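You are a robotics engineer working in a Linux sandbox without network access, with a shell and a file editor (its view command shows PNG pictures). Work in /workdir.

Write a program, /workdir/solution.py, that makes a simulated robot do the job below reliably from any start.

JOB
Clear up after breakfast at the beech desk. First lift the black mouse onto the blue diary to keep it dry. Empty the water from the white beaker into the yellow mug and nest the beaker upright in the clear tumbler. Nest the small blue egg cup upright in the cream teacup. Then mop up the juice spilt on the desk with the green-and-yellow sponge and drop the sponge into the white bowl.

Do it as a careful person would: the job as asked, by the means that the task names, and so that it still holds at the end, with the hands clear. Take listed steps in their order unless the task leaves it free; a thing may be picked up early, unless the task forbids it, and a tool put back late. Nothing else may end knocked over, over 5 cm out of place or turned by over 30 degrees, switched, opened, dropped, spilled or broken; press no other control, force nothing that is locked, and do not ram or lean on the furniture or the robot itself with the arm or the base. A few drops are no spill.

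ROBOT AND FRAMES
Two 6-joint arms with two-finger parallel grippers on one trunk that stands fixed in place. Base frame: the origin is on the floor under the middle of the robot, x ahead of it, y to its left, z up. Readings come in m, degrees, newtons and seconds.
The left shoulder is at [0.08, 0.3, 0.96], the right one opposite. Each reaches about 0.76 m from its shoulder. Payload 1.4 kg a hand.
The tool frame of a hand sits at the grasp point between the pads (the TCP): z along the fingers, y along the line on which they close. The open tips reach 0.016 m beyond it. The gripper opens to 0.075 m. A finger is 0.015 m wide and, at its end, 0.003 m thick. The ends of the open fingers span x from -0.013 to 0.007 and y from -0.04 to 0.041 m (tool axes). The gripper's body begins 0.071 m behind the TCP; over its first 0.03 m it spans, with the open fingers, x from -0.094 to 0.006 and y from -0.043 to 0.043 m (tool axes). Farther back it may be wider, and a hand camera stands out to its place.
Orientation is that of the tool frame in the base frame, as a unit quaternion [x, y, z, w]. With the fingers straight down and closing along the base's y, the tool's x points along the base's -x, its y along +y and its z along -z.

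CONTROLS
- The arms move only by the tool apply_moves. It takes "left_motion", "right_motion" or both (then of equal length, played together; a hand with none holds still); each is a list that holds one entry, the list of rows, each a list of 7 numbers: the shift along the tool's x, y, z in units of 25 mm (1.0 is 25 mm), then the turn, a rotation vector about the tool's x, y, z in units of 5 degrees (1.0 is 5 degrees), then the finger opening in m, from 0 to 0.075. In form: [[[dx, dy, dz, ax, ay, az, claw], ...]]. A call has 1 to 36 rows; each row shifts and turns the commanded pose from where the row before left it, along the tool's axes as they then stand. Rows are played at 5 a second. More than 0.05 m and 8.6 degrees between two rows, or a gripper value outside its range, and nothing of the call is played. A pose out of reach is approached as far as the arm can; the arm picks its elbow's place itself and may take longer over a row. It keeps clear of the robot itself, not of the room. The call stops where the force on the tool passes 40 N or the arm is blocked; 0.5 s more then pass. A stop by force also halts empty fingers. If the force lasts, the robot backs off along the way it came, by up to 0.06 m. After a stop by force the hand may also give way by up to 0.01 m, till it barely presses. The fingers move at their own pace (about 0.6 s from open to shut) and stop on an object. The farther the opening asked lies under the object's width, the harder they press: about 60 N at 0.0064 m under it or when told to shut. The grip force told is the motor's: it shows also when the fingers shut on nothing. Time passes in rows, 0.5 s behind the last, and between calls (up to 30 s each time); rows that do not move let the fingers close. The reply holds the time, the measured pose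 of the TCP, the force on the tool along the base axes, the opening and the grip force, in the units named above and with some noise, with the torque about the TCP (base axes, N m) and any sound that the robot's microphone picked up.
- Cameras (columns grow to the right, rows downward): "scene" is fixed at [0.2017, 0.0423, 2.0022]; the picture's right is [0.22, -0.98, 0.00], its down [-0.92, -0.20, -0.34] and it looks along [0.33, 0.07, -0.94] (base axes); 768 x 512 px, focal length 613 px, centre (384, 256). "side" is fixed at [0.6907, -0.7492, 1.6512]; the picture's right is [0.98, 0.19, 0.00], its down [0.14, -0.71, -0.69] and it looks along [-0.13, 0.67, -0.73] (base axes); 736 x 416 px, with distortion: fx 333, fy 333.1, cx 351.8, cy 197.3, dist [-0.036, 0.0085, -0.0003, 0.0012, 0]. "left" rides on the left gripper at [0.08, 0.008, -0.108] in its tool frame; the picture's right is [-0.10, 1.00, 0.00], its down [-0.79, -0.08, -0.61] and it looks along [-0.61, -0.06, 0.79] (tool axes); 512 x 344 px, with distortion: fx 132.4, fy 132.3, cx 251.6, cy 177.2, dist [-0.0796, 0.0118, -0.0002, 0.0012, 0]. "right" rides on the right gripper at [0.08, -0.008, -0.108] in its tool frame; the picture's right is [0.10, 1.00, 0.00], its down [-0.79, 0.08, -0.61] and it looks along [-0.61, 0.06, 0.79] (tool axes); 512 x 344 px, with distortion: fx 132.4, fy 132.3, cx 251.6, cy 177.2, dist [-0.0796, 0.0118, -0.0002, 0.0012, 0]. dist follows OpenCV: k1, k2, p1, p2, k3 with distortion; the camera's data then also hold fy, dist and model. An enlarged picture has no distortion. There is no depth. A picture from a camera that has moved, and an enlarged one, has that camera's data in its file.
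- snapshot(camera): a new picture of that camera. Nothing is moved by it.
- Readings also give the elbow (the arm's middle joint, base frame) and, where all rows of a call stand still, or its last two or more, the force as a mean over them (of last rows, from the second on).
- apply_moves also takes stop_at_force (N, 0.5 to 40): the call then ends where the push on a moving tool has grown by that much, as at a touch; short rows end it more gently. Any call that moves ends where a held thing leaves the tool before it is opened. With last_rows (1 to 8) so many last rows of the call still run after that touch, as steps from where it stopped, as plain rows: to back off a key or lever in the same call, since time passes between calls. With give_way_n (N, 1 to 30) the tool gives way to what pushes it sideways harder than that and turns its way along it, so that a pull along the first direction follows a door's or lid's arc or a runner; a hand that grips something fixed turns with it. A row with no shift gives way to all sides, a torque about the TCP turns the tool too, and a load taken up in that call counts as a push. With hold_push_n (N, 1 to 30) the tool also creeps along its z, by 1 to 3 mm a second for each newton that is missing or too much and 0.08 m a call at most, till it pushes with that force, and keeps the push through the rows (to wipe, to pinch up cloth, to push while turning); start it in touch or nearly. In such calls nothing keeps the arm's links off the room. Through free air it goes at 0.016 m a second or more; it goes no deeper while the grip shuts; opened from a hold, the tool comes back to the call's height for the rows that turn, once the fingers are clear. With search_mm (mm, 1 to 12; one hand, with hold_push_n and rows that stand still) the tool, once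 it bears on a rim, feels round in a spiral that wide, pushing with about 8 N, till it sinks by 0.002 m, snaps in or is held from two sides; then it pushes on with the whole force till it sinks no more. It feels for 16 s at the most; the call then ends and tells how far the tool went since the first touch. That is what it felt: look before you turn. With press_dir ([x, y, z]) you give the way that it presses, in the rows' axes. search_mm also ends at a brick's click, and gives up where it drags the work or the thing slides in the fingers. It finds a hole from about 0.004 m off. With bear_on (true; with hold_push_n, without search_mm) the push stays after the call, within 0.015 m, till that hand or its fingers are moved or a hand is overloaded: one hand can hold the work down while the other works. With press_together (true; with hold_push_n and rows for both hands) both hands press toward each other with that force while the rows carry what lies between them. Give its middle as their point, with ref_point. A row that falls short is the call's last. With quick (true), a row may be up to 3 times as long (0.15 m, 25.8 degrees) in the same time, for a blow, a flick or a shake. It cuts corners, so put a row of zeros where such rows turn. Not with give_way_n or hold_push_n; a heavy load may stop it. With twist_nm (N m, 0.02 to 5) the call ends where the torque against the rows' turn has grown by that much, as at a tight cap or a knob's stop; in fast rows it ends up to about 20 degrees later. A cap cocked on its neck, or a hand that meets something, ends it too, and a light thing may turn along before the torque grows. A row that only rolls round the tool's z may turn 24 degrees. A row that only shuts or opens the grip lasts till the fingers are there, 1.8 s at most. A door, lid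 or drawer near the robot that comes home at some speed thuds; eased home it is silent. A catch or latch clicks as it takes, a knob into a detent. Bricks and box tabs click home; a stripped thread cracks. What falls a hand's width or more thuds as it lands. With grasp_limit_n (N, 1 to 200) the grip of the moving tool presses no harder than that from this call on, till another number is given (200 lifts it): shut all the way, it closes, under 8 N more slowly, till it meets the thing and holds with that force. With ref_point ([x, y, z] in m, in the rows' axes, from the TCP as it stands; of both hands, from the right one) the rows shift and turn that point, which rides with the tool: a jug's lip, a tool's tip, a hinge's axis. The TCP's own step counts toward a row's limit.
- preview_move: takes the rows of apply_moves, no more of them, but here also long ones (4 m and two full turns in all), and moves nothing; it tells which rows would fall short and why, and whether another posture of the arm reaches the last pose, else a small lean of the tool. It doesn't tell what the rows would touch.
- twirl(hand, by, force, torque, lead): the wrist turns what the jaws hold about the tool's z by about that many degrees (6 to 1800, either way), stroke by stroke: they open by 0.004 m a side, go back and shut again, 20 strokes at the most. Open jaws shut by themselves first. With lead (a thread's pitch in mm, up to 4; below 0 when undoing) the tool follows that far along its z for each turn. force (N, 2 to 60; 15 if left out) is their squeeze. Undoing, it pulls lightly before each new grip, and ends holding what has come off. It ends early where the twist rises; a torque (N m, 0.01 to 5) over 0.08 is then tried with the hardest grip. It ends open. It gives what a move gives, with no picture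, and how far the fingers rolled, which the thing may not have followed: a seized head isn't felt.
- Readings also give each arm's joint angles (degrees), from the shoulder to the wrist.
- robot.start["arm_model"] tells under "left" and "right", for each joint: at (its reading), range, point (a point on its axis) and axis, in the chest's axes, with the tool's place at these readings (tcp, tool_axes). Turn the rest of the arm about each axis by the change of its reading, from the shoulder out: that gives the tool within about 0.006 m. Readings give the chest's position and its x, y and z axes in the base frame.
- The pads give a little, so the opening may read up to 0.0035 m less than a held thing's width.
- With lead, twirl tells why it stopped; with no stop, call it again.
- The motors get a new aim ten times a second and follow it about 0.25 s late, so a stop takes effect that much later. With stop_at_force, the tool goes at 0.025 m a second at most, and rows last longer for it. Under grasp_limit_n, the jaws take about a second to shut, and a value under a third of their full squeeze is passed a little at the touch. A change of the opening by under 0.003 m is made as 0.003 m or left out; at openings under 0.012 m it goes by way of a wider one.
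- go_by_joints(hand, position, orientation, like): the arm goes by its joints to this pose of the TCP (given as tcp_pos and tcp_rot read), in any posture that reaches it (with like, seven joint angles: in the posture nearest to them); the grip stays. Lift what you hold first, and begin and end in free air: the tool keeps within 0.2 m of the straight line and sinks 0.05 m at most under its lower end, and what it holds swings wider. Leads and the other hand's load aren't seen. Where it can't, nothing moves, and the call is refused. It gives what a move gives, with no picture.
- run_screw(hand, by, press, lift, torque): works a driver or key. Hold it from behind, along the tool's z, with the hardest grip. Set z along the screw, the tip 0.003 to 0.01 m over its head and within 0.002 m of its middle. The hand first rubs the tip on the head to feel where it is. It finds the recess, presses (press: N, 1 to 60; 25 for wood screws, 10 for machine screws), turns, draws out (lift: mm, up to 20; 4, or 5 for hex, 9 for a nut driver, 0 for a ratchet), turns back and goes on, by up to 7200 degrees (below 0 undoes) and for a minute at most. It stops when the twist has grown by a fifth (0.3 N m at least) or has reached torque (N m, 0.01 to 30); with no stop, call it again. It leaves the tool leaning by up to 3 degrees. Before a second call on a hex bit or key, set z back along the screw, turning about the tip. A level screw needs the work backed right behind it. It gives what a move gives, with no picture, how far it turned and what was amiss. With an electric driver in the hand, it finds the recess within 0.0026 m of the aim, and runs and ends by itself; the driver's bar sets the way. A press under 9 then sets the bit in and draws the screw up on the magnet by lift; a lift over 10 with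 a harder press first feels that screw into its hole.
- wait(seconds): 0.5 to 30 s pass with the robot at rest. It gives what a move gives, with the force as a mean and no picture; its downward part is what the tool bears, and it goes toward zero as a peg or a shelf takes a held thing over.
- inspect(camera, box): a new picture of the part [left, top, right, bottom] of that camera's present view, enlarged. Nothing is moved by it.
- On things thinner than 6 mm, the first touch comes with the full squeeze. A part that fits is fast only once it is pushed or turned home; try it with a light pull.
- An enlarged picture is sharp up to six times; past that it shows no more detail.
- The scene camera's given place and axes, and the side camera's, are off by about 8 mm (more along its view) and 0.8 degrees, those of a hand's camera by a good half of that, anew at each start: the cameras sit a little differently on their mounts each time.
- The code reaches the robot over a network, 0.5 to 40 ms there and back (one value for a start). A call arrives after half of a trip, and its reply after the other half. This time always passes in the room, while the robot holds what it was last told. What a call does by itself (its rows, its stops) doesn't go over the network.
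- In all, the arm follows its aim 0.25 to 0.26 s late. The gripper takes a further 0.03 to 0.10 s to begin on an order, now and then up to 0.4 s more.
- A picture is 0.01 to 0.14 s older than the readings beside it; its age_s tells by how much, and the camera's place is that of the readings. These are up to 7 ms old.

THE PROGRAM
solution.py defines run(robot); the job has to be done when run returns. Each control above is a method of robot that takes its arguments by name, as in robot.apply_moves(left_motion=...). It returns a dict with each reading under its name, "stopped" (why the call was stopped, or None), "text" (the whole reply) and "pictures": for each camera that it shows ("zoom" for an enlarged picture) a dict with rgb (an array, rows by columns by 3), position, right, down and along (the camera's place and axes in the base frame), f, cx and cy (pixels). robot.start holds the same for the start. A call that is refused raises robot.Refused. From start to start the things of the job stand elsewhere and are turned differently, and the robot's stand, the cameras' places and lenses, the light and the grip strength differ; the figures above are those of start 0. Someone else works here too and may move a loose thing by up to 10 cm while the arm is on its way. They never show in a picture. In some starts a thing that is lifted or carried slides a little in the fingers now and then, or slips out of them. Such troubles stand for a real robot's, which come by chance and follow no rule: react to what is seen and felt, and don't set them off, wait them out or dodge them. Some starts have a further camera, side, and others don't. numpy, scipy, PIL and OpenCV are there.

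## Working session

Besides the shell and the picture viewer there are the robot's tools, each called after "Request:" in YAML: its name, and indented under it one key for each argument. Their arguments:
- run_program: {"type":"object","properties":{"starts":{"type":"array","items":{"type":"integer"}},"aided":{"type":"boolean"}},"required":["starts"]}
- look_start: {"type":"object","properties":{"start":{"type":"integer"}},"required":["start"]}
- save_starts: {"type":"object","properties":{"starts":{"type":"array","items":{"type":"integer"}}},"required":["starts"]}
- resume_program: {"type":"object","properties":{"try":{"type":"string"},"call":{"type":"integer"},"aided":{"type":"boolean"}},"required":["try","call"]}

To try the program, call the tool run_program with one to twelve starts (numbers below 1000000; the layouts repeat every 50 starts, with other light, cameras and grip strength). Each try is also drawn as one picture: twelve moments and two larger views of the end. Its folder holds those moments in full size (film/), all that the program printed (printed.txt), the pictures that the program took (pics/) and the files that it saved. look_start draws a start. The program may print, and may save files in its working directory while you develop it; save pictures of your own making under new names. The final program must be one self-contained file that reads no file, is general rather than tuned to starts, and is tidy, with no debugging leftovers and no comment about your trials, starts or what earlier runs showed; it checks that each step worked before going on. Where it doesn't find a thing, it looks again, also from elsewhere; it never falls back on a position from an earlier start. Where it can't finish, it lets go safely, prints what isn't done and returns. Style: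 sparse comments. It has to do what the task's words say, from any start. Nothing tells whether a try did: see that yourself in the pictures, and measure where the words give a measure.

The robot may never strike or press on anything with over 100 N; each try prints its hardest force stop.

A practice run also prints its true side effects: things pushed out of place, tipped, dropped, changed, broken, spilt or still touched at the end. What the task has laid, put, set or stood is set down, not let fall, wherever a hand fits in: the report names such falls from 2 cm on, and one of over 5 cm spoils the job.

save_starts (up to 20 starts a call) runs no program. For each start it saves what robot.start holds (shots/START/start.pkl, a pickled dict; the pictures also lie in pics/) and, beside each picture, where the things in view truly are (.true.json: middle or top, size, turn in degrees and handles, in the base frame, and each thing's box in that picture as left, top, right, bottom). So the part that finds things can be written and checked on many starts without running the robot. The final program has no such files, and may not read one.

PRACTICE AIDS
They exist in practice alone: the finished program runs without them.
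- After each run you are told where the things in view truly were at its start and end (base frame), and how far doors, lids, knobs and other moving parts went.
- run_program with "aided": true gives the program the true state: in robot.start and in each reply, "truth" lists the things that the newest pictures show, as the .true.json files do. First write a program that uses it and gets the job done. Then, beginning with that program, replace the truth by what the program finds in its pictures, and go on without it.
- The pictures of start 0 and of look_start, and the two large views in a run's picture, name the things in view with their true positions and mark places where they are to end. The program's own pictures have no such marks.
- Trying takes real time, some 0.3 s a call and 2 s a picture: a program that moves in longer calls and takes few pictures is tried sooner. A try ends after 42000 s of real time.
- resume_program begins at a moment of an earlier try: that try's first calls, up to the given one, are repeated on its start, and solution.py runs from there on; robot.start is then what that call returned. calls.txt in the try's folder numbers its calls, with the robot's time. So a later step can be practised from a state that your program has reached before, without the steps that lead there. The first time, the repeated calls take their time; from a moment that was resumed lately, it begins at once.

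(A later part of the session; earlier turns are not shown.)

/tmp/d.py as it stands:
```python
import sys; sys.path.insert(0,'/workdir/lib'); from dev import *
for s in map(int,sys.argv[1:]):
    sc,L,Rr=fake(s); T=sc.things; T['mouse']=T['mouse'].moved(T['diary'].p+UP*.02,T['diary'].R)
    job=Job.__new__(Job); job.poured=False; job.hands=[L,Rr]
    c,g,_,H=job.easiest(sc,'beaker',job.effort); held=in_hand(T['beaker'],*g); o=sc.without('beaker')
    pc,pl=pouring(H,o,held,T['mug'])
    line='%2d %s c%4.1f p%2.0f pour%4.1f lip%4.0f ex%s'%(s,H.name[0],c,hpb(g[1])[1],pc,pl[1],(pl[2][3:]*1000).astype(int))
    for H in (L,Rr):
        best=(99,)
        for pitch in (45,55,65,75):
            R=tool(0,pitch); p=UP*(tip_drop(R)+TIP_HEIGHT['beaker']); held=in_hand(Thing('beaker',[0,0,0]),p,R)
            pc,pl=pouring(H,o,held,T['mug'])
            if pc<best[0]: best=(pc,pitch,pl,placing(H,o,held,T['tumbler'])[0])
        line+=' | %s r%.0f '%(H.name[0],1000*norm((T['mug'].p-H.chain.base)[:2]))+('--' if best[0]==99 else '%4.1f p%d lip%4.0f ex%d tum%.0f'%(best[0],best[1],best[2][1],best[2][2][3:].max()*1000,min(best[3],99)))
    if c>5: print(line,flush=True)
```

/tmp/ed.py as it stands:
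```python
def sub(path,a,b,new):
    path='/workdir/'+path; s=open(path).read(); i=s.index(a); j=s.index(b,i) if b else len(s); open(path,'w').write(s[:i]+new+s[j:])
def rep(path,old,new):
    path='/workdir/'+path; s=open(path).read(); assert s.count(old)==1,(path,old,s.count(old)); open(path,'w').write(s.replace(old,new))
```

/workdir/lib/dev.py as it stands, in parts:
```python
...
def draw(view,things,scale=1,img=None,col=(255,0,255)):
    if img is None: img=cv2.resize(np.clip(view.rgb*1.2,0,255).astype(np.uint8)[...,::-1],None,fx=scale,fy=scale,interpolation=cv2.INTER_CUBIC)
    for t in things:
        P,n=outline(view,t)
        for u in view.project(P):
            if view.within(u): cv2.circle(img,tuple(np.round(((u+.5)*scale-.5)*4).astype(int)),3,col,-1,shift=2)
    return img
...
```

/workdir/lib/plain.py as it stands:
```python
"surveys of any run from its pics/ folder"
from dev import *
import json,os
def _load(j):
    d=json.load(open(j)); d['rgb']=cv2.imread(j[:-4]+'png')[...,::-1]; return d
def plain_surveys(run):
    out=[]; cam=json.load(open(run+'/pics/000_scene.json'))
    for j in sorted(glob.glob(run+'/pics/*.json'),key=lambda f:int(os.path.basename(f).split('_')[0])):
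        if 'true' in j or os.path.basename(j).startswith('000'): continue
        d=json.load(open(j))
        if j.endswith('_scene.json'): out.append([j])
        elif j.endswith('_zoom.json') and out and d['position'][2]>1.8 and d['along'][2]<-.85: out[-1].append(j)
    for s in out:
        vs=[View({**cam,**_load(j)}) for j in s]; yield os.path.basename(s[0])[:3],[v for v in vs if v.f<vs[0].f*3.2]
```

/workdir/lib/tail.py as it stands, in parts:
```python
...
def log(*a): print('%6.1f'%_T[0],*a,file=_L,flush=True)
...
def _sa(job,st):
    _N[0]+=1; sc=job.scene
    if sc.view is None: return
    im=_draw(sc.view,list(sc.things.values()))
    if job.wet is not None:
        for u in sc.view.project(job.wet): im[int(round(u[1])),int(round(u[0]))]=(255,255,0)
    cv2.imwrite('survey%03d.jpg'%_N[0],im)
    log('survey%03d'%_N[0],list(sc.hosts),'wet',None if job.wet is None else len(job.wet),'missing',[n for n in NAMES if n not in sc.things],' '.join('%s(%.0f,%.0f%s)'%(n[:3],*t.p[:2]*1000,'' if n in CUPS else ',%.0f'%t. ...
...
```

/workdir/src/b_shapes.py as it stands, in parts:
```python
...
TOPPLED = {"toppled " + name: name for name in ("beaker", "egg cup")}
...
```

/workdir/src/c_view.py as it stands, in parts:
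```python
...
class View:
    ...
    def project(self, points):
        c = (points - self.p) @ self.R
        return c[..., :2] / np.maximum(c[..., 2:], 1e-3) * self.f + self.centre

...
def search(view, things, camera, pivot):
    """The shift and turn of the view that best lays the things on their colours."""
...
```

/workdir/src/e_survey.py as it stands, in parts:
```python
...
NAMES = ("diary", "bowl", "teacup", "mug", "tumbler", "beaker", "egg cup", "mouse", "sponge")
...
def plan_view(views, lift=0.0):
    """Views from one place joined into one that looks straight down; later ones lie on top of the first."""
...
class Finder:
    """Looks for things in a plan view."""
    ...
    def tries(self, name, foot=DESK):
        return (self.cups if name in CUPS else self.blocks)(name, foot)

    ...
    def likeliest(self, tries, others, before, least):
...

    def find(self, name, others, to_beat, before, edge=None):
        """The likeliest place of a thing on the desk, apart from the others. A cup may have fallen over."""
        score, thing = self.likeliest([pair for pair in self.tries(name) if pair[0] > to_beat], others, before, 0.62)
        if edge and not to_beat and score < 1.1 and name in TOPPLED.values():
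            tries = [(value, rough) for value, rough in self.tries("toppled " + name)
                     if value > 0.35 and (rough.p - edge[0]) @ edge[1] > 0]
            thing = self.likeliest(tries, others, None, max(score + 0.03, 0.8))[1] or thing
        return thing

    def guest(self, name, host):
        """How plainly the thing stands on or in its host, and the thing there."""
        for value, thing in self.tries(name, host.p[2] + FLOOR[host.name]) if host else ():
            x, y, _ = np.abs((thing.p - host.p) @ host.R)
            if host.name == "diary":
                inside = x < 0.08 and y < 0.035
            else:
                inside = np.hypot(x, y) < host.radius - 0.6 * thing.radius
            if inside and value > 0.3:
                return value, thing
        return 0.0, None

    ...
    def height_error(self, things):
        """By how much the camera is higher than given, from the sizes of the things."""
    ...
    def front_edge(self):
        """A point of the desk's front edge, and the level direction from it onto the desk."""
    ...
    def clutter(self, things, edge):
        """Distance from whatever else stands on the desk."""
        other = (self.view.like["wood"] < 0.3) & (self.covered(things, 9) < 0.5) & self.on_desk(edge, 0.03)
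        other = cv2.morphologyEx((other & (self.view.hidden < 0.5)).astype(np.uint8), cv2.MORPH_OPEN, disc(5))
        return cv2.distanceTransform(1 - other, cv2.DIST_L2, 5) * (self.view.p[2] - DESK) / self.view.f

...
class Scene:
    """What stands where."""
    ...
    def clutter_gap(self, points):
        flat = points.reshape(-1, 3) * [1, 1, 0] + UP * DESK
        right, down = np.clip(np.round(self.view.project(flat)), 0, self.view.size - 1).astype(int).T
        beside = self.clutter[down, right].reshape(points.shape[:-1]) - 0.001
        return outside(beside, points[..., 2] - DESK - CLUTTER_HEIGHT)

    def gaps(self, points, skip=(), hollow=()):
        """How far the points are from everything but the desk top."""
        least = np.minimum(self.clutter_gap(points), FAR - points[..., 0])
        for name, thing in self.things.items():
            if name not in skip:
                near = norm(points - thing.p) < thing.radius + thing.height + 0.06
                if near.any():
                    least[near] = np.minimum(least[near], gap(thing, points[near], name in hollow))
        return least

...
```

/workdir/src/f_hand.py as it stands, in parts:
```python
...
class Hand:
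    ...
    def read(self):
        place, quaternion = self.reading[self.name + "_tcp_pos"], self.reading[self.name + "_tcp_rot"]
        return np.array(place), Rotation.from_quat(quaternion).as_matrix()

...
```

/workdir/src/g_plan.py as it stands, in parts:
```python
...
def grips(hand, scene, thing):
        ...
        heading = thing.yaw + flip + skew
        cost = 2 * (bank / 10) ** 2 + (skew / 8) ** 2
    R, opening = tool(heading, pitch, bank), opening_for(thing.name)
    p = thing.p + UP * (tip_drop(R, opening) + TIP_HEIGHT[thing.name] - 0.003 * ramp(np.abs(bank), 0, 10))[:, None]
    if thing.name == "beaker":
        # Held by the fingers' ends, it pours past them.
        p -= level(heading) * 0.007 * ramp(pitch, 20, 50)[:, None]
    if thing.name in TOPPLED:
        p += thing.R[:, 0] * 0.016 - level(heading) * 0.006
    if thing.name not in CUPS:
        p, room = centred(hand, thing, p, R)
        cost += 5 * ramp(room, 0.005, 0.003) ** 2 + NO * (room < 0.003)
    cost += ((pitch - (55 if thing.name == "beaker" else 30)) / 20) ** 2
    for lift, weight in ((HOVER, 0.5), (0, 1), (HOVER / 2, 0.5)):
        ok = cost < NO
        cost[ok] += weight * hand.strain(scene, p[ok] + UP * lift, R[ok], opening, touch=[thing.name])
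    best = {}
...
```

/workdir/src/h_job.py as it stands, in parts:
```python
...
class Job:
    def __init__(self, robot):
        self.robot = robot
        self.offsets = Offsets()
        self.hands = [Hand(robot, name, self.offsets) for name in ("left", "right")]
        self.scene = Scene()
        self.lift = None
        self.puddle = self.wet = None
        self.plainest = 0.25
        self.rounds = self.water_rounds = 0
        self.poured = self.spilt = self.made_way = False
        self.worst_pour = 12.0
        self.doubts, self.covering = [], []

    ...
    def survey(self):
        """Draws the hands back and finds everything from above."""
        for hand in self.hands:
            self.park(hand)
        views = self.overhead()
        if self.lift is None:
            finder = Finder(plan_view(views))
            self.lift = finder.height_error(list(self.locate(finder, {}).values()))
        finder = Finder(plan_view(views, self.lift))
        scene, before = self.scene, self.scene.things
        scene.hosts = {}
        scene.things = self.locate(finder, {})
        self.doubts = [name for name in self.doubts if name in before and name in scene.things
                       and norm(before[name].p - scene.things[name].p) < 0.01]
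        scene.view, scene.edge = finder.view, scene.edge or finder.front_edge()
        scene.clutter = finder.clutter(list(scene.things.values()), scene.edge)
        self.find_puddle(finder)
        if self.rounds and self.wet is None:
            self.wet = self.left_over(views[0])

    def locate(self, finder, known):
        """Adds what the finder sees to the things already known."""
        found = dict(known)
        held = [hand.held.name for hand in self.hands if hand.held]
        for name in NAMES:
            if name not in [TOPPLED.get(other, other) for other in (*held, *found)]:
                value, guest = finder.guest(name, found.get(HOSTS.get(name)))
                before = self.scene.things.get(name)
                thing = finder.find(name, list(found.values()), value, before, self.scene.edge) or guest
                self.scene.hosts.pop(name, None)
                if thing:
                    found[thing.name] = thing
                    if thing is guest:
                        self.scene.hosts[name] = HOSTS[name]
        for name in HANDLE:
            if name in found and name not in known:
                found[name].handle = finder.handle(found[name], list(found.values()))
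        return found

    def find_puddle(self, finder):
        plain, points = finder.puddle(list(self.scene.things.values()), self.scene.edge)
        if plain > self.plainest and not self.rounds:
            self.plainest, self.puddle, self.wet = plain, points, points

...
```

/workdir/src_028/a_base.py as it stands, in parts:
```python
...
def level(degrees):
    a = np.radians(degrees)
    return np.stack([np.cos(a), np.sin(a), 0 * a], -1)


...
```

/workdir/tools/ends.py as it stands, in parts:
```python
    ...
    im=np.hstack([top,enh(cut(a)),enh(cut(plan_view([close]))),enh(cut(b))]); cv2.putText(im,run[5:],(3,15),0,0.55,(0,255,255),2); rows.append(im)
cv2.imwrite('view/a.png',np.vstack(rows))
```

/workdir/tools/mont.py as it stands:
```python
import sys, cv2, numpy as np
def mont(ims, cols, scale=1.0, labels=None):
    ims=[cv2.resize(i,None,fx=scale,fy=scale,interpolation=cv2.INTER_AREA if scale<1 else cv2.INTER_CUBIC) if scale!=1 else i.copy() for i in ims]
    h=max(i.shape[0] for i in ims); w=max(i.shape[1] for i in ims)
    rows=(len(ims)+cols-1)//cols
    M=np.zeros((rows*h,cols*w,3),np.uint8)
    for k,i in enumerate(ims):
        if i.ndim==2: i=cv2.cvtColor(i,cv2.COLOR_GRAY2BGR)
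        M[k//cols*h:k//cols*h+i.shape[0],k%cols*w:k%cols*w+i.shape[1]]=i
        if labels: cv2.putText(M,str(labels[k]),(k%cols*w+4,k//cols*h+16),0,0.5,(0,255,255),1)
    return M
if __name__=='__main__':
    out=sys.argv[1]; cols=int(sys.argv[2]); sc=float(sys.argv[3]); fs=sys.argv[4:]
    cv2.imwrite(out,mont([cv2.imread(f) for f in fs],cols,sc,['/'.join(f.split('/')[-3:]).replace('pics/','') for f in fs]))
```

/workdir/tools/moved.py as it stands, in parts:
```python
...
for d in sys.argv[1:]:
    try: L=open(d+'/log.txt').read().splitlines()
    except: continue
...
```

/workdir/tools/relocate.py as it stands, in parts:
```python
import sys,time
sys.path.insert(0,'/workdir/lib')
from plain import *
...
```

```bash
cd /workdir && for s in 13 9; do echo == $s; grep -B5 -A1 "was stopped" runs/032_start$s/log.txt | cut -c1-260; done; cat > tools/eggcrops.py <<'E'
import sys,pickle,re
sys.path.insert(0,'/workdir/lib')
from dev import *
out=[]
for a in sys.argv[1:]:
    run,ids=a.split(':'); L=open('runs/'+run+'/log.txt').read()
    for i in map(int,ids.split(',')):
        line=[l for l in L.split('\n') if 'survey%03d'%i in l][0]
        m=re.search(r'(egg|top)\((\d+),(-?\d+)',line); x,y=int(m[2]),int(m[3])
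        im=cv2.imread('runs/%s/survey%03d.jpg'%(run,i)); r,c=900-x,840-y
        cr=cv2.resize(im[r-110:r+110,c-110:c+110],None,fx=1.5,fy=1.5,interpolation=cv2.INTER_CUBIC)
        cv2.putText(cr,'%s %d %s'%(run[4:],i,m[1]),(3,14),0,.5,(0,0,255),1); out.append(cr)
while len(out)%4: out.append(out[0]*0)
cv2.imwrite('view/a.png',np.vstack([np.hstack(out[i:i+4]) for i in range(0,len(out),4)]))
E
OMP_NUM_THREADS=1 python3 tools/eggcrops.py 032_start3:11 032_start5:63 032_start9:19,24,31 032_start13:22,27,42
```

```text
== 13
 110.3   move r 1 [502.9 -83.  846.5] [-67.5  35.    6. ] err [-1.5 -0.2 -0.3] 0.2 F [-0.1  0.5  0.4]
 110.3 look025 r d[ 0.7 -0.  -0.3] r[-0.1  0.2 -0. ] f[0.  0.6] top:0.96/33 mug:0.95/61 dia:0.91/18
 111.9   move r 1 [502.8 -82.5 814.5] [-67.2  35.    6. ] err [-0.2  0.5  1.7] 0.3 F [0.8 0.  2.1]
 111.9 look026 r d[-0.7 -1.7  0.1] r[-0.   0.1  0.1] f[-1.   0.3] top:0.86/19 mug:1.00/47
 114.9   grip r 0.0 -> 47.3 F 16.1
 117.3 !! Trouble the right hand was stopped: stopped in row 8 (right hand): the held thing left the tool; the commanded pose is now the measured one
 117.3   move r 1 [501.3 -86.  865.3] [-67.2  35.3   5.5] err [ 3.2 -0.3 -0.9] 0.6 F [9.  6.5 0. ]
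--
 181.2   grip r 0.0 -> 47.9 F 15.5
 183.3   move r 1 [500.2 -58.7 863.2] [-47.8  40.   -0.1] err [-1.4 -0.1 -4.1] 0.8 F [ 2.9  0.9 -2.1]
 183.3 look041 r d[ 0.4 -1.8 -1.5] r[-0.1  0.1 -0.2] held[23.2  0.2 23.2][0. 0. 0.] w47.9 top:1.00/16 top:1.00/17 mug:0.96/55 dia:0.93/35
 183.3 == set_aside right 
 183.3 == put right spot
 186.7 !! Trouble the right hand was stopped: stopped in row 7 (right hand): the held thing left the tool; the commanded pose is now the measured one
 186.7   move r 2 [ 432.2 -115.3  950. ] [132.  -46.7   0. ] err [  1.1  17.1 -14. ] 179.2 F [-2.5 -3.7 -1.8]
--
 208.5   grip r 0.0 -> 45.9 F 16.1
 210.6   move r 1 [ 492.8 -170.7  862.3] [102.3  35.   -0.5] err [-1.5 -1.  -4.6] 0.8 F [ 0.5 -0.9 -2.1]
 210.6 look047 r d[-0.2  1.3 -1. ] r[-0.1  0.1  0.2] held[22.4 -0.3 22.3][0. 0. 0.] w43.0 top:0.32/22 mou:1.00/52 tea:0.95/60
 210.6 == set_aside right 
 210.6 == put right spot
 211.9 !! Trouble the right hand was stopped: stopped in row 1 (right hand): the held thing left the tool; the commanded pose is now the measured one
 211.9   move r 2 [ 513.5 -151.1  930. ] [120.  -51.6   0. ] err [-20.4 -19.1 -67.1] 88.0 F [ 0.  -0.3 -0.4]
== 9
 133.3   grip r 0.0 -> 47.5 F 16.2
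 135.7   move r 1 [ 509.7 -352.   865.1] [-84.6  45.    6.3] err [-0.4 -0.4  1. ] 0.5 F [-4.3 -1.2 -2.5]
 135.7 look030 r d[ 0.5  0.7 -0. ] r[ 0.2 -0.1 -0.1] held[22.1 -0.1 25. ][0. 0. 0.] w47.3 top:0.90/20 top:0.95/20 tea:0.94/53 mou:0.49/16 dia:0.88/27
 135.7 == set_aside right 
 135.7 == put right spot
 138.7 !! Trouble the right hand was stopped: stopped in row 5 (right hand): the held thing left the tool; the commanded pose is now the measured one
 138.7   move r 2 [ 512.7 -376.   950. ] [-108.   -41.7    0. ] err [-0.9 24.6 -3.9] 87.1 F [1.9 0.9 1. ]
```

View /workdir/view/a.png

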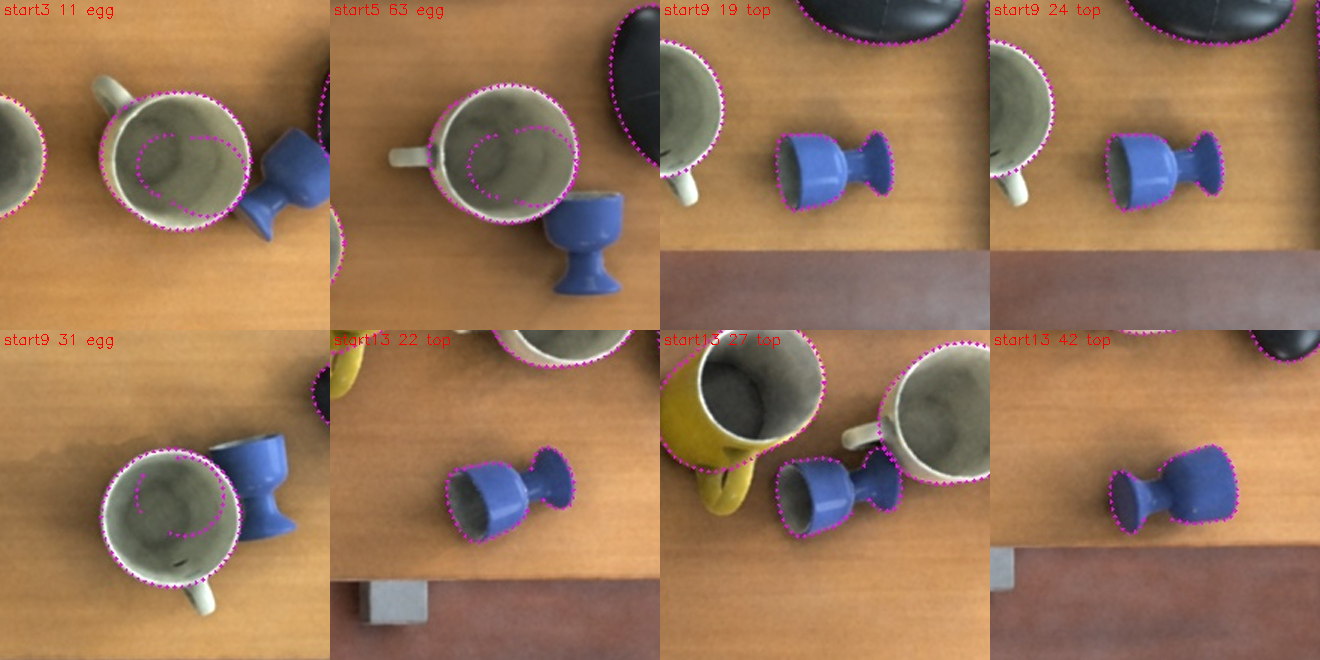

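```bash
cd /workdir && python3 - <<'E'
import cv2,numpy as np
L=[('13',26),('13',40),('13',41),('13',46),('13',47),('9',30),('13',52),('21',26),('0',17)]
ims=[]
for s,i in L:
    im=cv2.imread('runs/032_start%s/look%03d.jpg'%(s,i)); im=cv2.resize(im[100:344,90:420],None,fx=1.4,fy=1.4,interpolation=cv2.INTER_CUBIC); cv2.putText(im,'%s %d'%(s,i),(3,16),0,.6,(0,0,255),2); ims.append(im)
cv2.imwrite('view/a.png',np.vstack([np.hstack(ims[i:i+3]) for i in (0,3,6)]))
E
for r in runs/032_start*; do awk -v r=$r '/== grasp . *.*toppled/{g=1} g&&/  grip . 0.0/{w=$6;f=$8} g&&w&&/  move/{m=$0; sub(/.*\] \[/,"",m); sub(/\].*/,"",m)} g&&w&&/held/{h=$0; sub(/.*held/,"",h); sub(/\].*\] w/,"] w",h); print substr(r,15),w,f,m,substr(h,1,38); g=0; w=0} /left the tool/{print substr(r,15),"LOST",w; g=0; w=0}' $r/log.txt; done
```

```text
0 46.3 17.5 76.6 35.3  0.2 [23.3  0.  25.4] w46.3 mou:0.94/69
0 46.8 17.3 -70.5  35.2  -0.1 [19.9  1.1 23.3] w46.8 tea:1.00/40 mou
0 46.8 16.7 -62.1  35.2   0.  [21.  -0.1 23.5] w46.8 tea:0.86/36 mou
0 47.8 17.9 -67.6  25.1   6.3 [23.3  0.  25.7] w47.8 top:1.00/19 top
0 46.8 17.6 -40.8  35.   -0.1 [21.8 -0.3 23. ] w46.8 tea:0.91/48 dia
13 47.7 16.5 26.1 30.   0.2 [ 8.7 -1.6 22.9] w47.7 top:0.95/28 mou
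13 47.3 16.1 26.1 30.   0.2  thing left the tool; the commanded po
13 LOST 0
13 48.2 16.3 107.1  19.8 -18.1 [ 9.8  1.5 31.1] w48.2 top:0.91/35 tea
13 47.9 15.5 -47.8  40.   -0.1 [23.2  0.2 23.2] w47.9 top:1.00/16 top
13 LOST 0
13 45.9 16.1 102.3  35.   -0.5 [22.4 -0.3 22.3] w43.0 top:0.32/22 mou
13 LOST 0
13 46.8 16.3 106.   35.1   0.2 [23.2 -0.  24.5] w46.8 mou:0.87/81 tea
21 48.3 17.8  0.6 30.  -0.1 [10.1 -1.  23.2] w48.3 top:0.96/32 tea
21 46.2 16.3 91.2 35.   0.  [23.1  0.  23.8] w46.2 mou:0.98/90
21 47.4 18.7 -40.5  30.1   0.1 [11.5  0.  23.9] w47.4 top:1.00/32 tea
21 46.5 19.6 80.4 34.7  0.2 [22.   0.2 23.9] w46.5 mou:0.94/30 dia
21 47.1 19.1 -71.7  29.9   0.1 [10.4 -0.5 22.9] w47.1 top:0.96/32 mou
21 46.9 19.4 88.6 34.8 -5.7 [21.7  0.1 24.3] w46.9 mou:0.98/38 dia
26 46.4 15.7 65.4 44.9 -6.1 [22.4  0.3 24.7] w46.4 top:1.00/21 mou
26 48.0 15.7 -63.  20.   6. [23.5  0.3 25.8] w47.6 top:0.62/20 top
26 46.0 16.1 -81.8  30.3  11.8 [20.5 -2.8 28.3] w46.0 top:0.59/17 top
26 48.4 15.9 84.3 30.   0.2 [ 8.8  0.2 27.4] w48.0 top:0.74/35 top
26 47.6 15.7 -59.9  20.    6.  [ 9.2 -0.3 25.2] w47.6 top:0.98/35 tea
26 46.8 16.1 72.2 45.3 -6.2 [22.2  0.  23.4] w46.8 top:1.00/20 top
5 46.4 16.9 -82.2  35.4   6.3 [20.4 -0.1 26.4] w46.4 top:1.00/16 tea
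5 47.3 18.5 77.9 30.   0.2 [22.1 -0.  25.3] w47.3 top:1.00/19 top
5 47.3 17.9 95.1 35.3  0.1 [23.   0.1 22.8] w47.3 mou:1.00/59 tea
5 48.1 18.4 -33.7  35.    6.3 [10.7 -0.1 27. ] w48.1 top:0.97/39 tea
9 48.0 16.4 -68.7  24.8   0.3 [ 8.6 -0.2 24. ] w48.0 top:1.00/30 tea
9 47.5 16.2 -84.6  45.    6.3 [22.1 -0.1 25. ] w47.3 top:0.90/20 top
9 LOST 0
92 47.4 16.3 -62.7  35.5   1.5 [23.1 -0.  27.9] w47.4 top:0.97/16 top
92 47.6 15.7 -67.2  35.1  -0.3 [18.9  1.2 24.6] w47.6 top:1.00/16 tea
92 46.8 16.0 -45.9  34.9   0.3 [25.3  0.1 26.5] w46.8 tea:0.79/34 dia
92 46.6 15.9 64.  30.2 -0.1 [21.3 -0.2 24.8] w46.6 top:1.00/16 top
92 47.8 16.0 -20.4  39.7   5.8 [20.  -0.7 23.8] w47.8 top:0.90/23 mug
```

View /workdir/view/a.png

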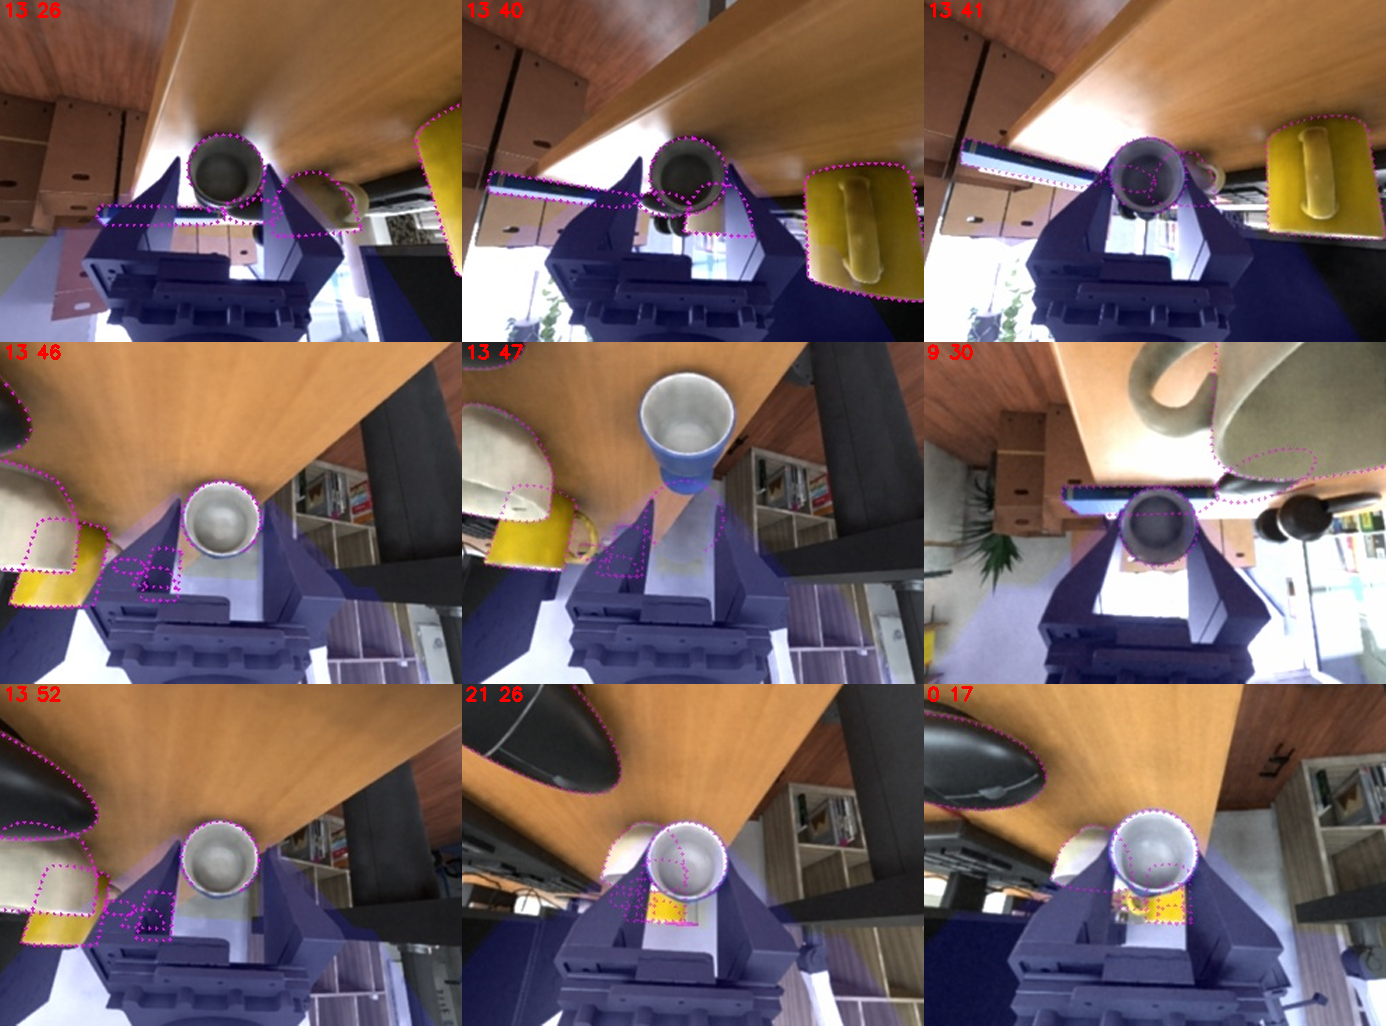

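```bash
cd /workdir && python3 - <<'E'
import glob,re,collections
n=collections.Counter(); lost=collections.defaultdict(list); slid=collections.defaultdict(list)
for f in sorted(glob.glob('runs/0[123]*/log.txt')):
    name=None; first=None; flagged=False
    for l in open(f):
        m=re.search(r'== grasp \w+ (.*)',l)
        if m: name=m[1].strip(); first=None; flagged=False
        if name and re.search(r'grip . 0.0 ->',l) and float(l.split('->')[1].split()[0])>20: n[name]+=1
        if 'Trouble' in l and ('left the tool' in l or 'slipped' in l): lost[name].append(f[5:-8].replace('_start','/'))
        m=re.search(r'held\[([^\]]*)\]',l)
        if m and name:
            v=[float(x) for x in m[1].split()]
            if first is None: first=v
            elif abs(v[2]-first[2])>6 and not flagged and 'toppled' not in name: flagged=True; slid[name].append(f[5:-8].replace('_start','/')+':%+.0f'%(v[2]-first[2]))
        if 'slid in' in l: slid[name].append(f[5:-8].replace('_start','/')+'!')
for k in n: print(k,n[k],'LOST',lost[k],'SLID',slid[k])
E
grep -l "left the tool" runs/029_*/calls.txt; cut -c1-150 runs/029_start42/calls.txt | sed -n 112,124p
```

```text
mouse 82 LOST [] SLID ['015/7:+6', '016/10:+6', '016/39:+8', '017/7:+9', '020/15:+7', '020/24:+10', '022/129:+11', '022/131:+6', '022/134:+8', '025/131:+7', '026/102:+7', '026/104:+9', '026/107!', '026/139:+7', '028/107:+8', '028/151:+8', '028/168:+9', '028/174:+8']
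beaker 121 LOST ['017/10', '017/23', '018/39', '018/39', '018/39', '022/132', '024/62', '025/131', '027/107'] SLID ['021/69:-7', '021/71:-7', '022/128:-8', '025/62:+6', '026/101!', '026/102!', '026/103!', '026/117!', '026/123!']
egg cup 154 LOST ['015/4', '025/62'] SLID ['026/104!']
sponge 91 LOST [] SLID ['015/2:-12', '017/2:-11', '021/66:+7', '022/130:+8', '023/33:+7', '026/101:+7', '026/139!']
toppled beaker 9 LOST [] SLID []
toppled egg cup 39 LOST ['032/13', '032/13', '032/13', '032/9'] SLID []
112 144.7 s inspect
113 144.7 s inspect
114 144.8 s inspect
115 144.8 s inspect
116 144.8 s inspect
117 144.8 s inspect
118 150.5 s apply_moves
119 150.5 s inspect
120 153.8 s apply_moves
121 156.7 s apply_moves
122 156.7 s inspect
123 160.1 s apply_moves
124 164.9 s apply_moves
```

```bash
cd /workdir && python3 - <<'E'
import sys; sys.path.insert(0,'lib')
from ed import *
rep('src/e_survey.py',"if edge and not to_beat and score < 1.1 and name in TOPPLED.values():","if edge and score < 1.1 and name in TOPPLED.values():")
rep('src/e_survey.py',"max(score + 0.03, 0.8))","max(score + 0.03, 0.85))")
rep('src/g_plan.py',"p += thing.R[:, 0] * 0.016 - level(heading) * 0.006","p += thing.R[:, 0] * 0.02 - level(heading) * 0.01")
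E
cat > tools/relocate.py <<'E'
import sys,time
sys.path.insert(0,'/workdir/lib')
from plain import *
_l=Finder.likeliest; seen=[]
def lk(s,tries,others,before,least):
    if tries and tries[0][1].name in TOPPLED:
        r=_l(s,tries,others,before,0); seen.append('%s%.2f'%(tries[0][1].name[8],r[0])) if r[0]>.6 else 0
        return r if r[0]>least else (least,None)
    return _l(s,tries,others,before,least)
Finder.likeliest=lk
def one(run,step):
    J=Job.__new__(Job); J.hands=[]; J.scene=Scene(); lift=None; out=[]
    for i,(tag,views) in enumerate(plain_surveys(run)):
        if i%step: continue
        if lift is None:
            F=Finder(plan_view(views)); lift=F.height_error(list(J.locate(F,{}).values()))
        seen.clear()
        F=Finder(plan_view(views,lift)); J.scene.edge=J.scene.edge or F.front_edge(); J.scene.hosts={}; T=J.scene.things=J.locate(F,{})
        out.append(''.join(('G' if n in J.scene.hosts else 'u' if n in T else 'T' if 'toppled '+n in T else '-') for n in('beaker','egg cup'))+''.join(seen))
    print(run[5:],*out,flush=True)
for run in sys.argv[2:]: one(run,int(sys.argv[1]))
E
export OMP_NUM_THREADS=1; (timeout 570 python3 tools/relocate.py 1 runs/032_start{3,5,9,13} runs/028_* > /tmp/b1.txt 2>&1 &  timeout 570 python3 tools/relocate.py 1 runs/029_start4? runs/026_* > /tmp/b2.txt 2>&1; wait); cat /tmp/b1.txt /tmp/b2.txt
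```

```text
032_start3 uu uTe1.18
032_start5 uu uTe1.19 uu uTe1.16 uTe1.15 uu uTe1.11 uTe1.20
032_start9 uu uTe1.15 uTe1.17 uTe1.17 uTe1.06
032_start13 uu uTe1.13 uTe1.19 uTe1.16 uTe1.19 uTe1.15 uTe1.14 uu uG
028_start107 uu uu Tub0.85 GGb0.81 GGb0.83 GGb0.83 GGb0.83
028_start151 uu uu uu Gub0.66 GGb0.70 GGb0.69 GGb0.67 GGb0.66 GGb0.69
028_start158 uu uu Tub0.91 TGb0.91 TGb0.90 TGb0.91
028_start164 uu uu uu Gub0.81 GGb0.77 GGb0.79 GGb0.81 GGb0.81 GGb0.79
028_start168 uu uu uu Gub0.65 GGb0.66 GGb0.68 GGb0.66 GGb0.64
028_start174 uu uu Gub0.75 GGb0.76 GGb0.76 GGb0.74
028_start182 uu uu Gu GG GG GG GG
028_start62 uu uu Tub0.93 TGb0.91 TGb0.89 TGb0.91 TGb0.91
029_start40 uu uu Gub0.72 Gub0.73 GGb0.71 GGb0.70 GGb0.70
029_start41 uu uu Gub0.79 GGb0.78 GGb0.76 GGb0.74 GGb0.76 GGb0.76
029_start42 uu uu Gub0.67 GTb0.67e1.18 GTb0.69e1.18 GTb0.68e1.16 GTb0.68e1.18 GTb0.68e1.18 GTb0.68e1.18 GTb0.71e1.16
029_start43 uub0.61 uu Gu GGb0.60 GGb0.61 GGb0.62
029_start44 uu uu uu Gub0.85 GGb0.85 GGb0.83 GGb0.83 GGb0.83
029_start45 uu uu uu Gub0.66 GGb0.66 GGb0.66 GGb0.66 GGb0.66
029_start46 uu uu -ub0.64 Gub0.63 G-b0.64 G-b0.68 Gub0.65 GGb0.64 GGb0.65 GGb0.65 GGb0.62
029_start47 uu uu uu -ub0.76 Gub0.76 GGb0.77 GGb0.76 GGb0.76 GGb0.78
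029_start48 uu uu uu Gub0.68 GGb0.69 GGb0.68 GGb0.68
029_start49 uu uu uub0.61 Gu GG GG GG GG
026_start101 uu uu uu uu Gu GGb0.77 GGb0.77 GGb0.77 GGb0.77 GGb0.77 GGb0.77 GG
026_start102 uu uu uu uu uu Gub0.63 Gu GG GG GG GGb0.61
026_start103 uu uu uu Gu GG GG GG
026_start104 uu uu Gu Gu GG GG GG GG GG
026_start107 uu uu uu Gub0.81 GGb0.84 GGb0.83 GGb0.83 GGb0.84 GGb0.82 GGb0.81 GGb0.84
026_start117 uu uu uu Gu GG GG GG GG
026_start123 uu uu uu uu uu Gu GG GG GG GG GG
026_start139 uu uu uu Gu GG GG GG GG GG
```

```bash
cd /workdir && cat > /tmp/ph.py <<'E'
import sys
sys.path.insert(0,'/workdir/lib')
from plain import *
out=[]
for run in ('028_start62','028_start158','029_start44','026_start107','029_start41','026_start101','029_start47','029_start46'):
    S=list(plain_surveys('runs/'+run)); J=Job.__new__(Job); J.hands=[]; J.scene=Scene()
    F=Finder(plan_view(S[0][1])); lift=F.height_error(list(J.locate(F,{}).values())); edge=F.front_edge()
    F=Finder(plan_view(S[3 if run[-2:] in('47',) else -2][1],lift)); T=J.locate(F,{}); others=[t for n,t in T.items() if n in NAMES[:5]]
    tries=[(v,r) for v,r in F.tries('toppled beaker') if v>.35 and (r.p-edge[0])@edge[1]>0]
    s,t=F.likeliest(tries,others,None,0); im=draw(F.view,[t]); c,r=F.view.project(t.p).astype(int)
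    im=cv2.copyMakeBorder(im,110,110,110,110,0); cr=cv2.resize(im[r:r+220,c:c+220],None,fx=1.5,fy=1.5); cv2.putText(cr,'%s %.2f'%(run,s),(3,14),0,.5,(0,0,255),1); out.append(cr)
cv2.imwrite('view/a.png',np.vstack([np.hstack(out[i:i+4]) for i in range(0,len(out),4)]))
E
OMP_NUM_THREADS=1 python3 /tmp/ph.py
```

```text
(no output)
```

View /workdir/view/a.png

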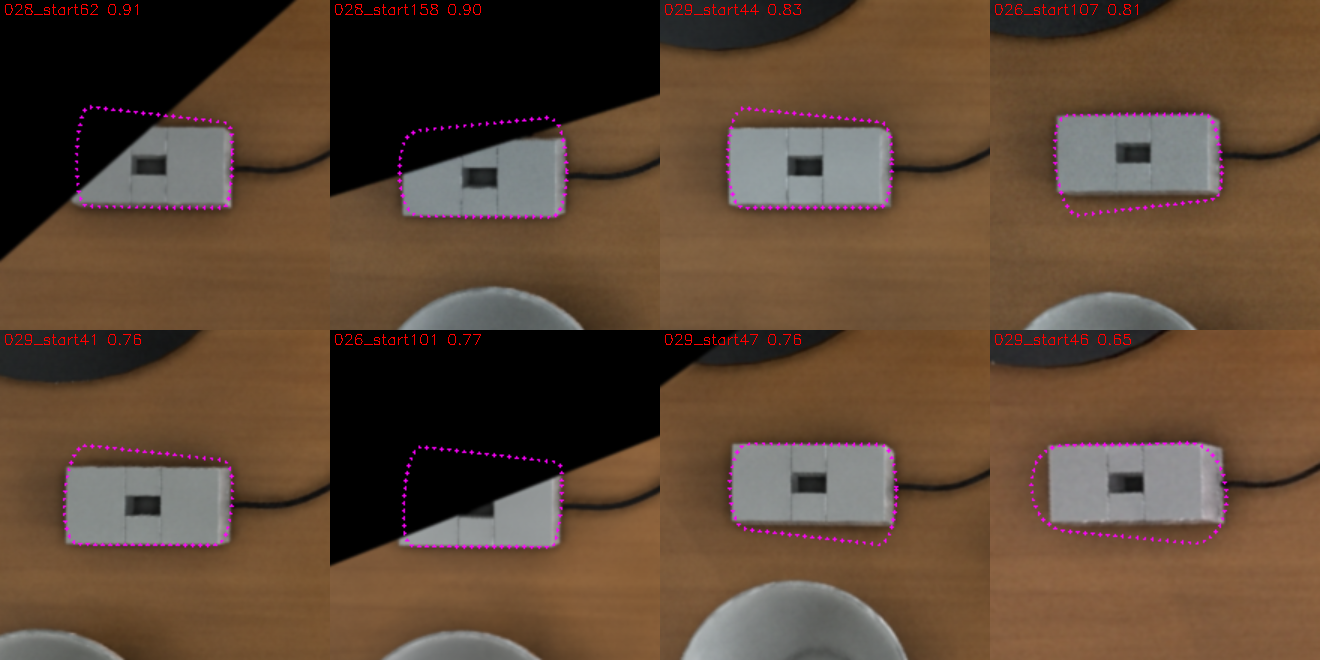

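```bash
cd /workdir && python3 - <<'E'
import sys; sys.path.insert(0,'lib')
from ed import *
sub('src/e_survey.py',"    def find(self, name, others, to_beat, before, edge=None):","    def guest(",'''    def find(self, name, others, to_beat, before, at_first=None):
        """The likeliest place of a thing on the desk, apart from the others.

        A cup may have fallen over, but not where the scene held other things at first.
        """
        score, thing = self.likeliest([pair for pair in self.tries(name) if pair[0] > to_beat], others, before, 0.62)
        if at_first and score < 1.1 and name in TOPPLED.values():
            tries = [pair for pair in self.tries("toppled " + name) if pair[0] > 0.35 and at_first.is_open(pair[1].p)]
            thing = self.likeliest(tries, others, None, max(score + 0.03, 1.0 if to_beat else 0.85))[1] or thing
        return thing

''')
rep('src/e_survey.py','''    def gaps(self, points, skip=(), hollow=()):''','''    def is_open(self, p):
        return (p - self.edge[0]) @ self.edge[1] > 0 and self.clutter_gap(p) > 0.02

    def gaps(self, points, skip=(), hollow=()):''')
rep('src/h_job.py',"value, before, self.scene.edge) or guest","value, before, self.at_first) or guest")
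rep('src/h_job.py',"        self.lift = None\n","        self.lift = self.at_first = None\n")
rep('src/h_job.py',"""        self.find_puddle(finder)
        if self.rounds and self.wet is None:""","""        self.at_first = self.at_first or copy.copy(scene)
        self.find_puddle(finder)
        if self.rounds and self.wet is None:""")
rep('tools/relocate.py',"J.scene=Scene(); lift=None","J.scene=Scene(); J.at_first=lift=None")
rep('tools/relocate.py',"T=J.scene.things=J.locate(F,{})\n","T=J.scene.things=J.locate(F,{})\n        J.scene.view=F.view; J.scene.clutter=F.clutter(list(T.values()),J.scene.edge); J.at_first=J.at_first or copy.copy(J.scene)\n")
E
export OMP_NUM_THREADS=1; (timeout 570 python3 tools/relocate.py 1 runs/032_start{3,5,9,13} runs/031_start{0,18,92,21} runs/028_* > /tmp/b1.txt 2>&1 &  timeout 570 python3 tools/relocate.py 1 runs/029_start4? runs/026_* > /tmp/b2.txt 2>&1; wait); cat /tmp/b1.txt /tmp/b2.txt
```

```text
032_start3 uu uTe1.18
032_start5 uu uTe1.19 uu uTe1.16 uTe1.15 uu uTe1.11 uTe1.20
032_start9 uu uTe1.15 uTe1.17 uTe1.17 uTe1.06
032_start13 uu uTe1.13 uTe1.19 uTe1.16 uTe1.19 uTe1.15 uTe1.14 uu uG
031_start0 uu uu Tub1.03 uu Tub1.27 Tub1.23 uu Gu
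031_start18 uu uu Tub1.22 uu Tub1.27 Tub1.25 uu Gu
031_start92 uu uu Tub1.25 uu Tub1.27 Tub1.25 uu Gu
031_start21 uu uTe1.15 uTe1.15 uTe1.15 uTe1.15 uTe1.15 uTe1.11 uTe1.11 uTe1.07 uTe1.09 uTe1.09 uTe1.09 uTe1.08
028_start107 uu uu Gu GG GG GG GG
028_start151 uu uu uu Gu GG GG GG GG GG
028_start158 uu uu Gu GG GG GG
028_start164 uu uu uu Gu GG GG GG GG GG
028_start168 uu uu uu Gu GG GG GG GG
028_start174 uu uu Gu GG GG GG
028_start182 uu uu Gu GG GG GG GG
028_start62 uu uu Gu GG GG GG GG
029_start40 uu uu Gu Gu GG GG GG
029_start41 uu uu Gu GG GG GG GG GG
029_start42 uu uu Gu GTe1.18 GTe1.18 GTe1.16 GTe1.18 GTe1.18 GTe1.18 GTe1.16
029_start43 uu uu Gu GG GG GG
029_start44 uu uu uu Gu GG GG GG GG
029_start45 uu uu uu Gu GG GG GG GG
029_start46 uu uu -u Gu G- G- Gu GG GG GG GG
029_start47 uu uu uu -u Gu GG GG GG GG
029_start48 uu uu uu Gu GG GG GG
029_start49 uu uu uub0.61 Gu GG GG GG GG
026_start101 uu uu uu uu Gu GG GG GG GG GG GG GG
026_start102 uu uu uu uu uu Gu Gu GG GG GG GG
026_start103 uu uu uu Gu GG GG GG
026_start104 uu uu Gu Gu GG GG GG GG GG
026_start107 uu uu uu Gu GG GG GG GG GG GG GG
026_start117 uu uu uu Gu GG GG GG GG
026_start123 uu uu uu uu uu Gu GG GG GG GG GG
026_start139 uu uu uu Gu GG GG GG GG GG
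```

```bash
cd /workdir && grep -n "at_first" src/*.py | cut -c1-160 && grep -n "level(heading) \* 0.01" src/g_plan.py && python3 build.py exp/e12.py && ls runs | tail -3
```

```text
src/e_survey.py:149:    def find(self, name, others, to_beat, before, at_first=None):
src/e_survey.py:155:        if at_first and score < 1.1 and name in TOPPLED.values():
src/e_survey.py:156:            tries = [pair for pair in self.tries("toppled " + name) if pair[0] > 0.35 and at_first.is_open(pair[1].p)]
src/h_job.py:16:        self.lift = self.at_first = None
src/h_job.py:55:        self.at_first = self.at_first or copy.copy(scene)
src/h_job.py:68:                thing = finder.find(name, list(found.values()), value, before, self.at_first) or guest
67:        p += thing.R[:, 0] * 0.02 - level(heading) * 0.01
032_start5
032_start9
032_start92
```

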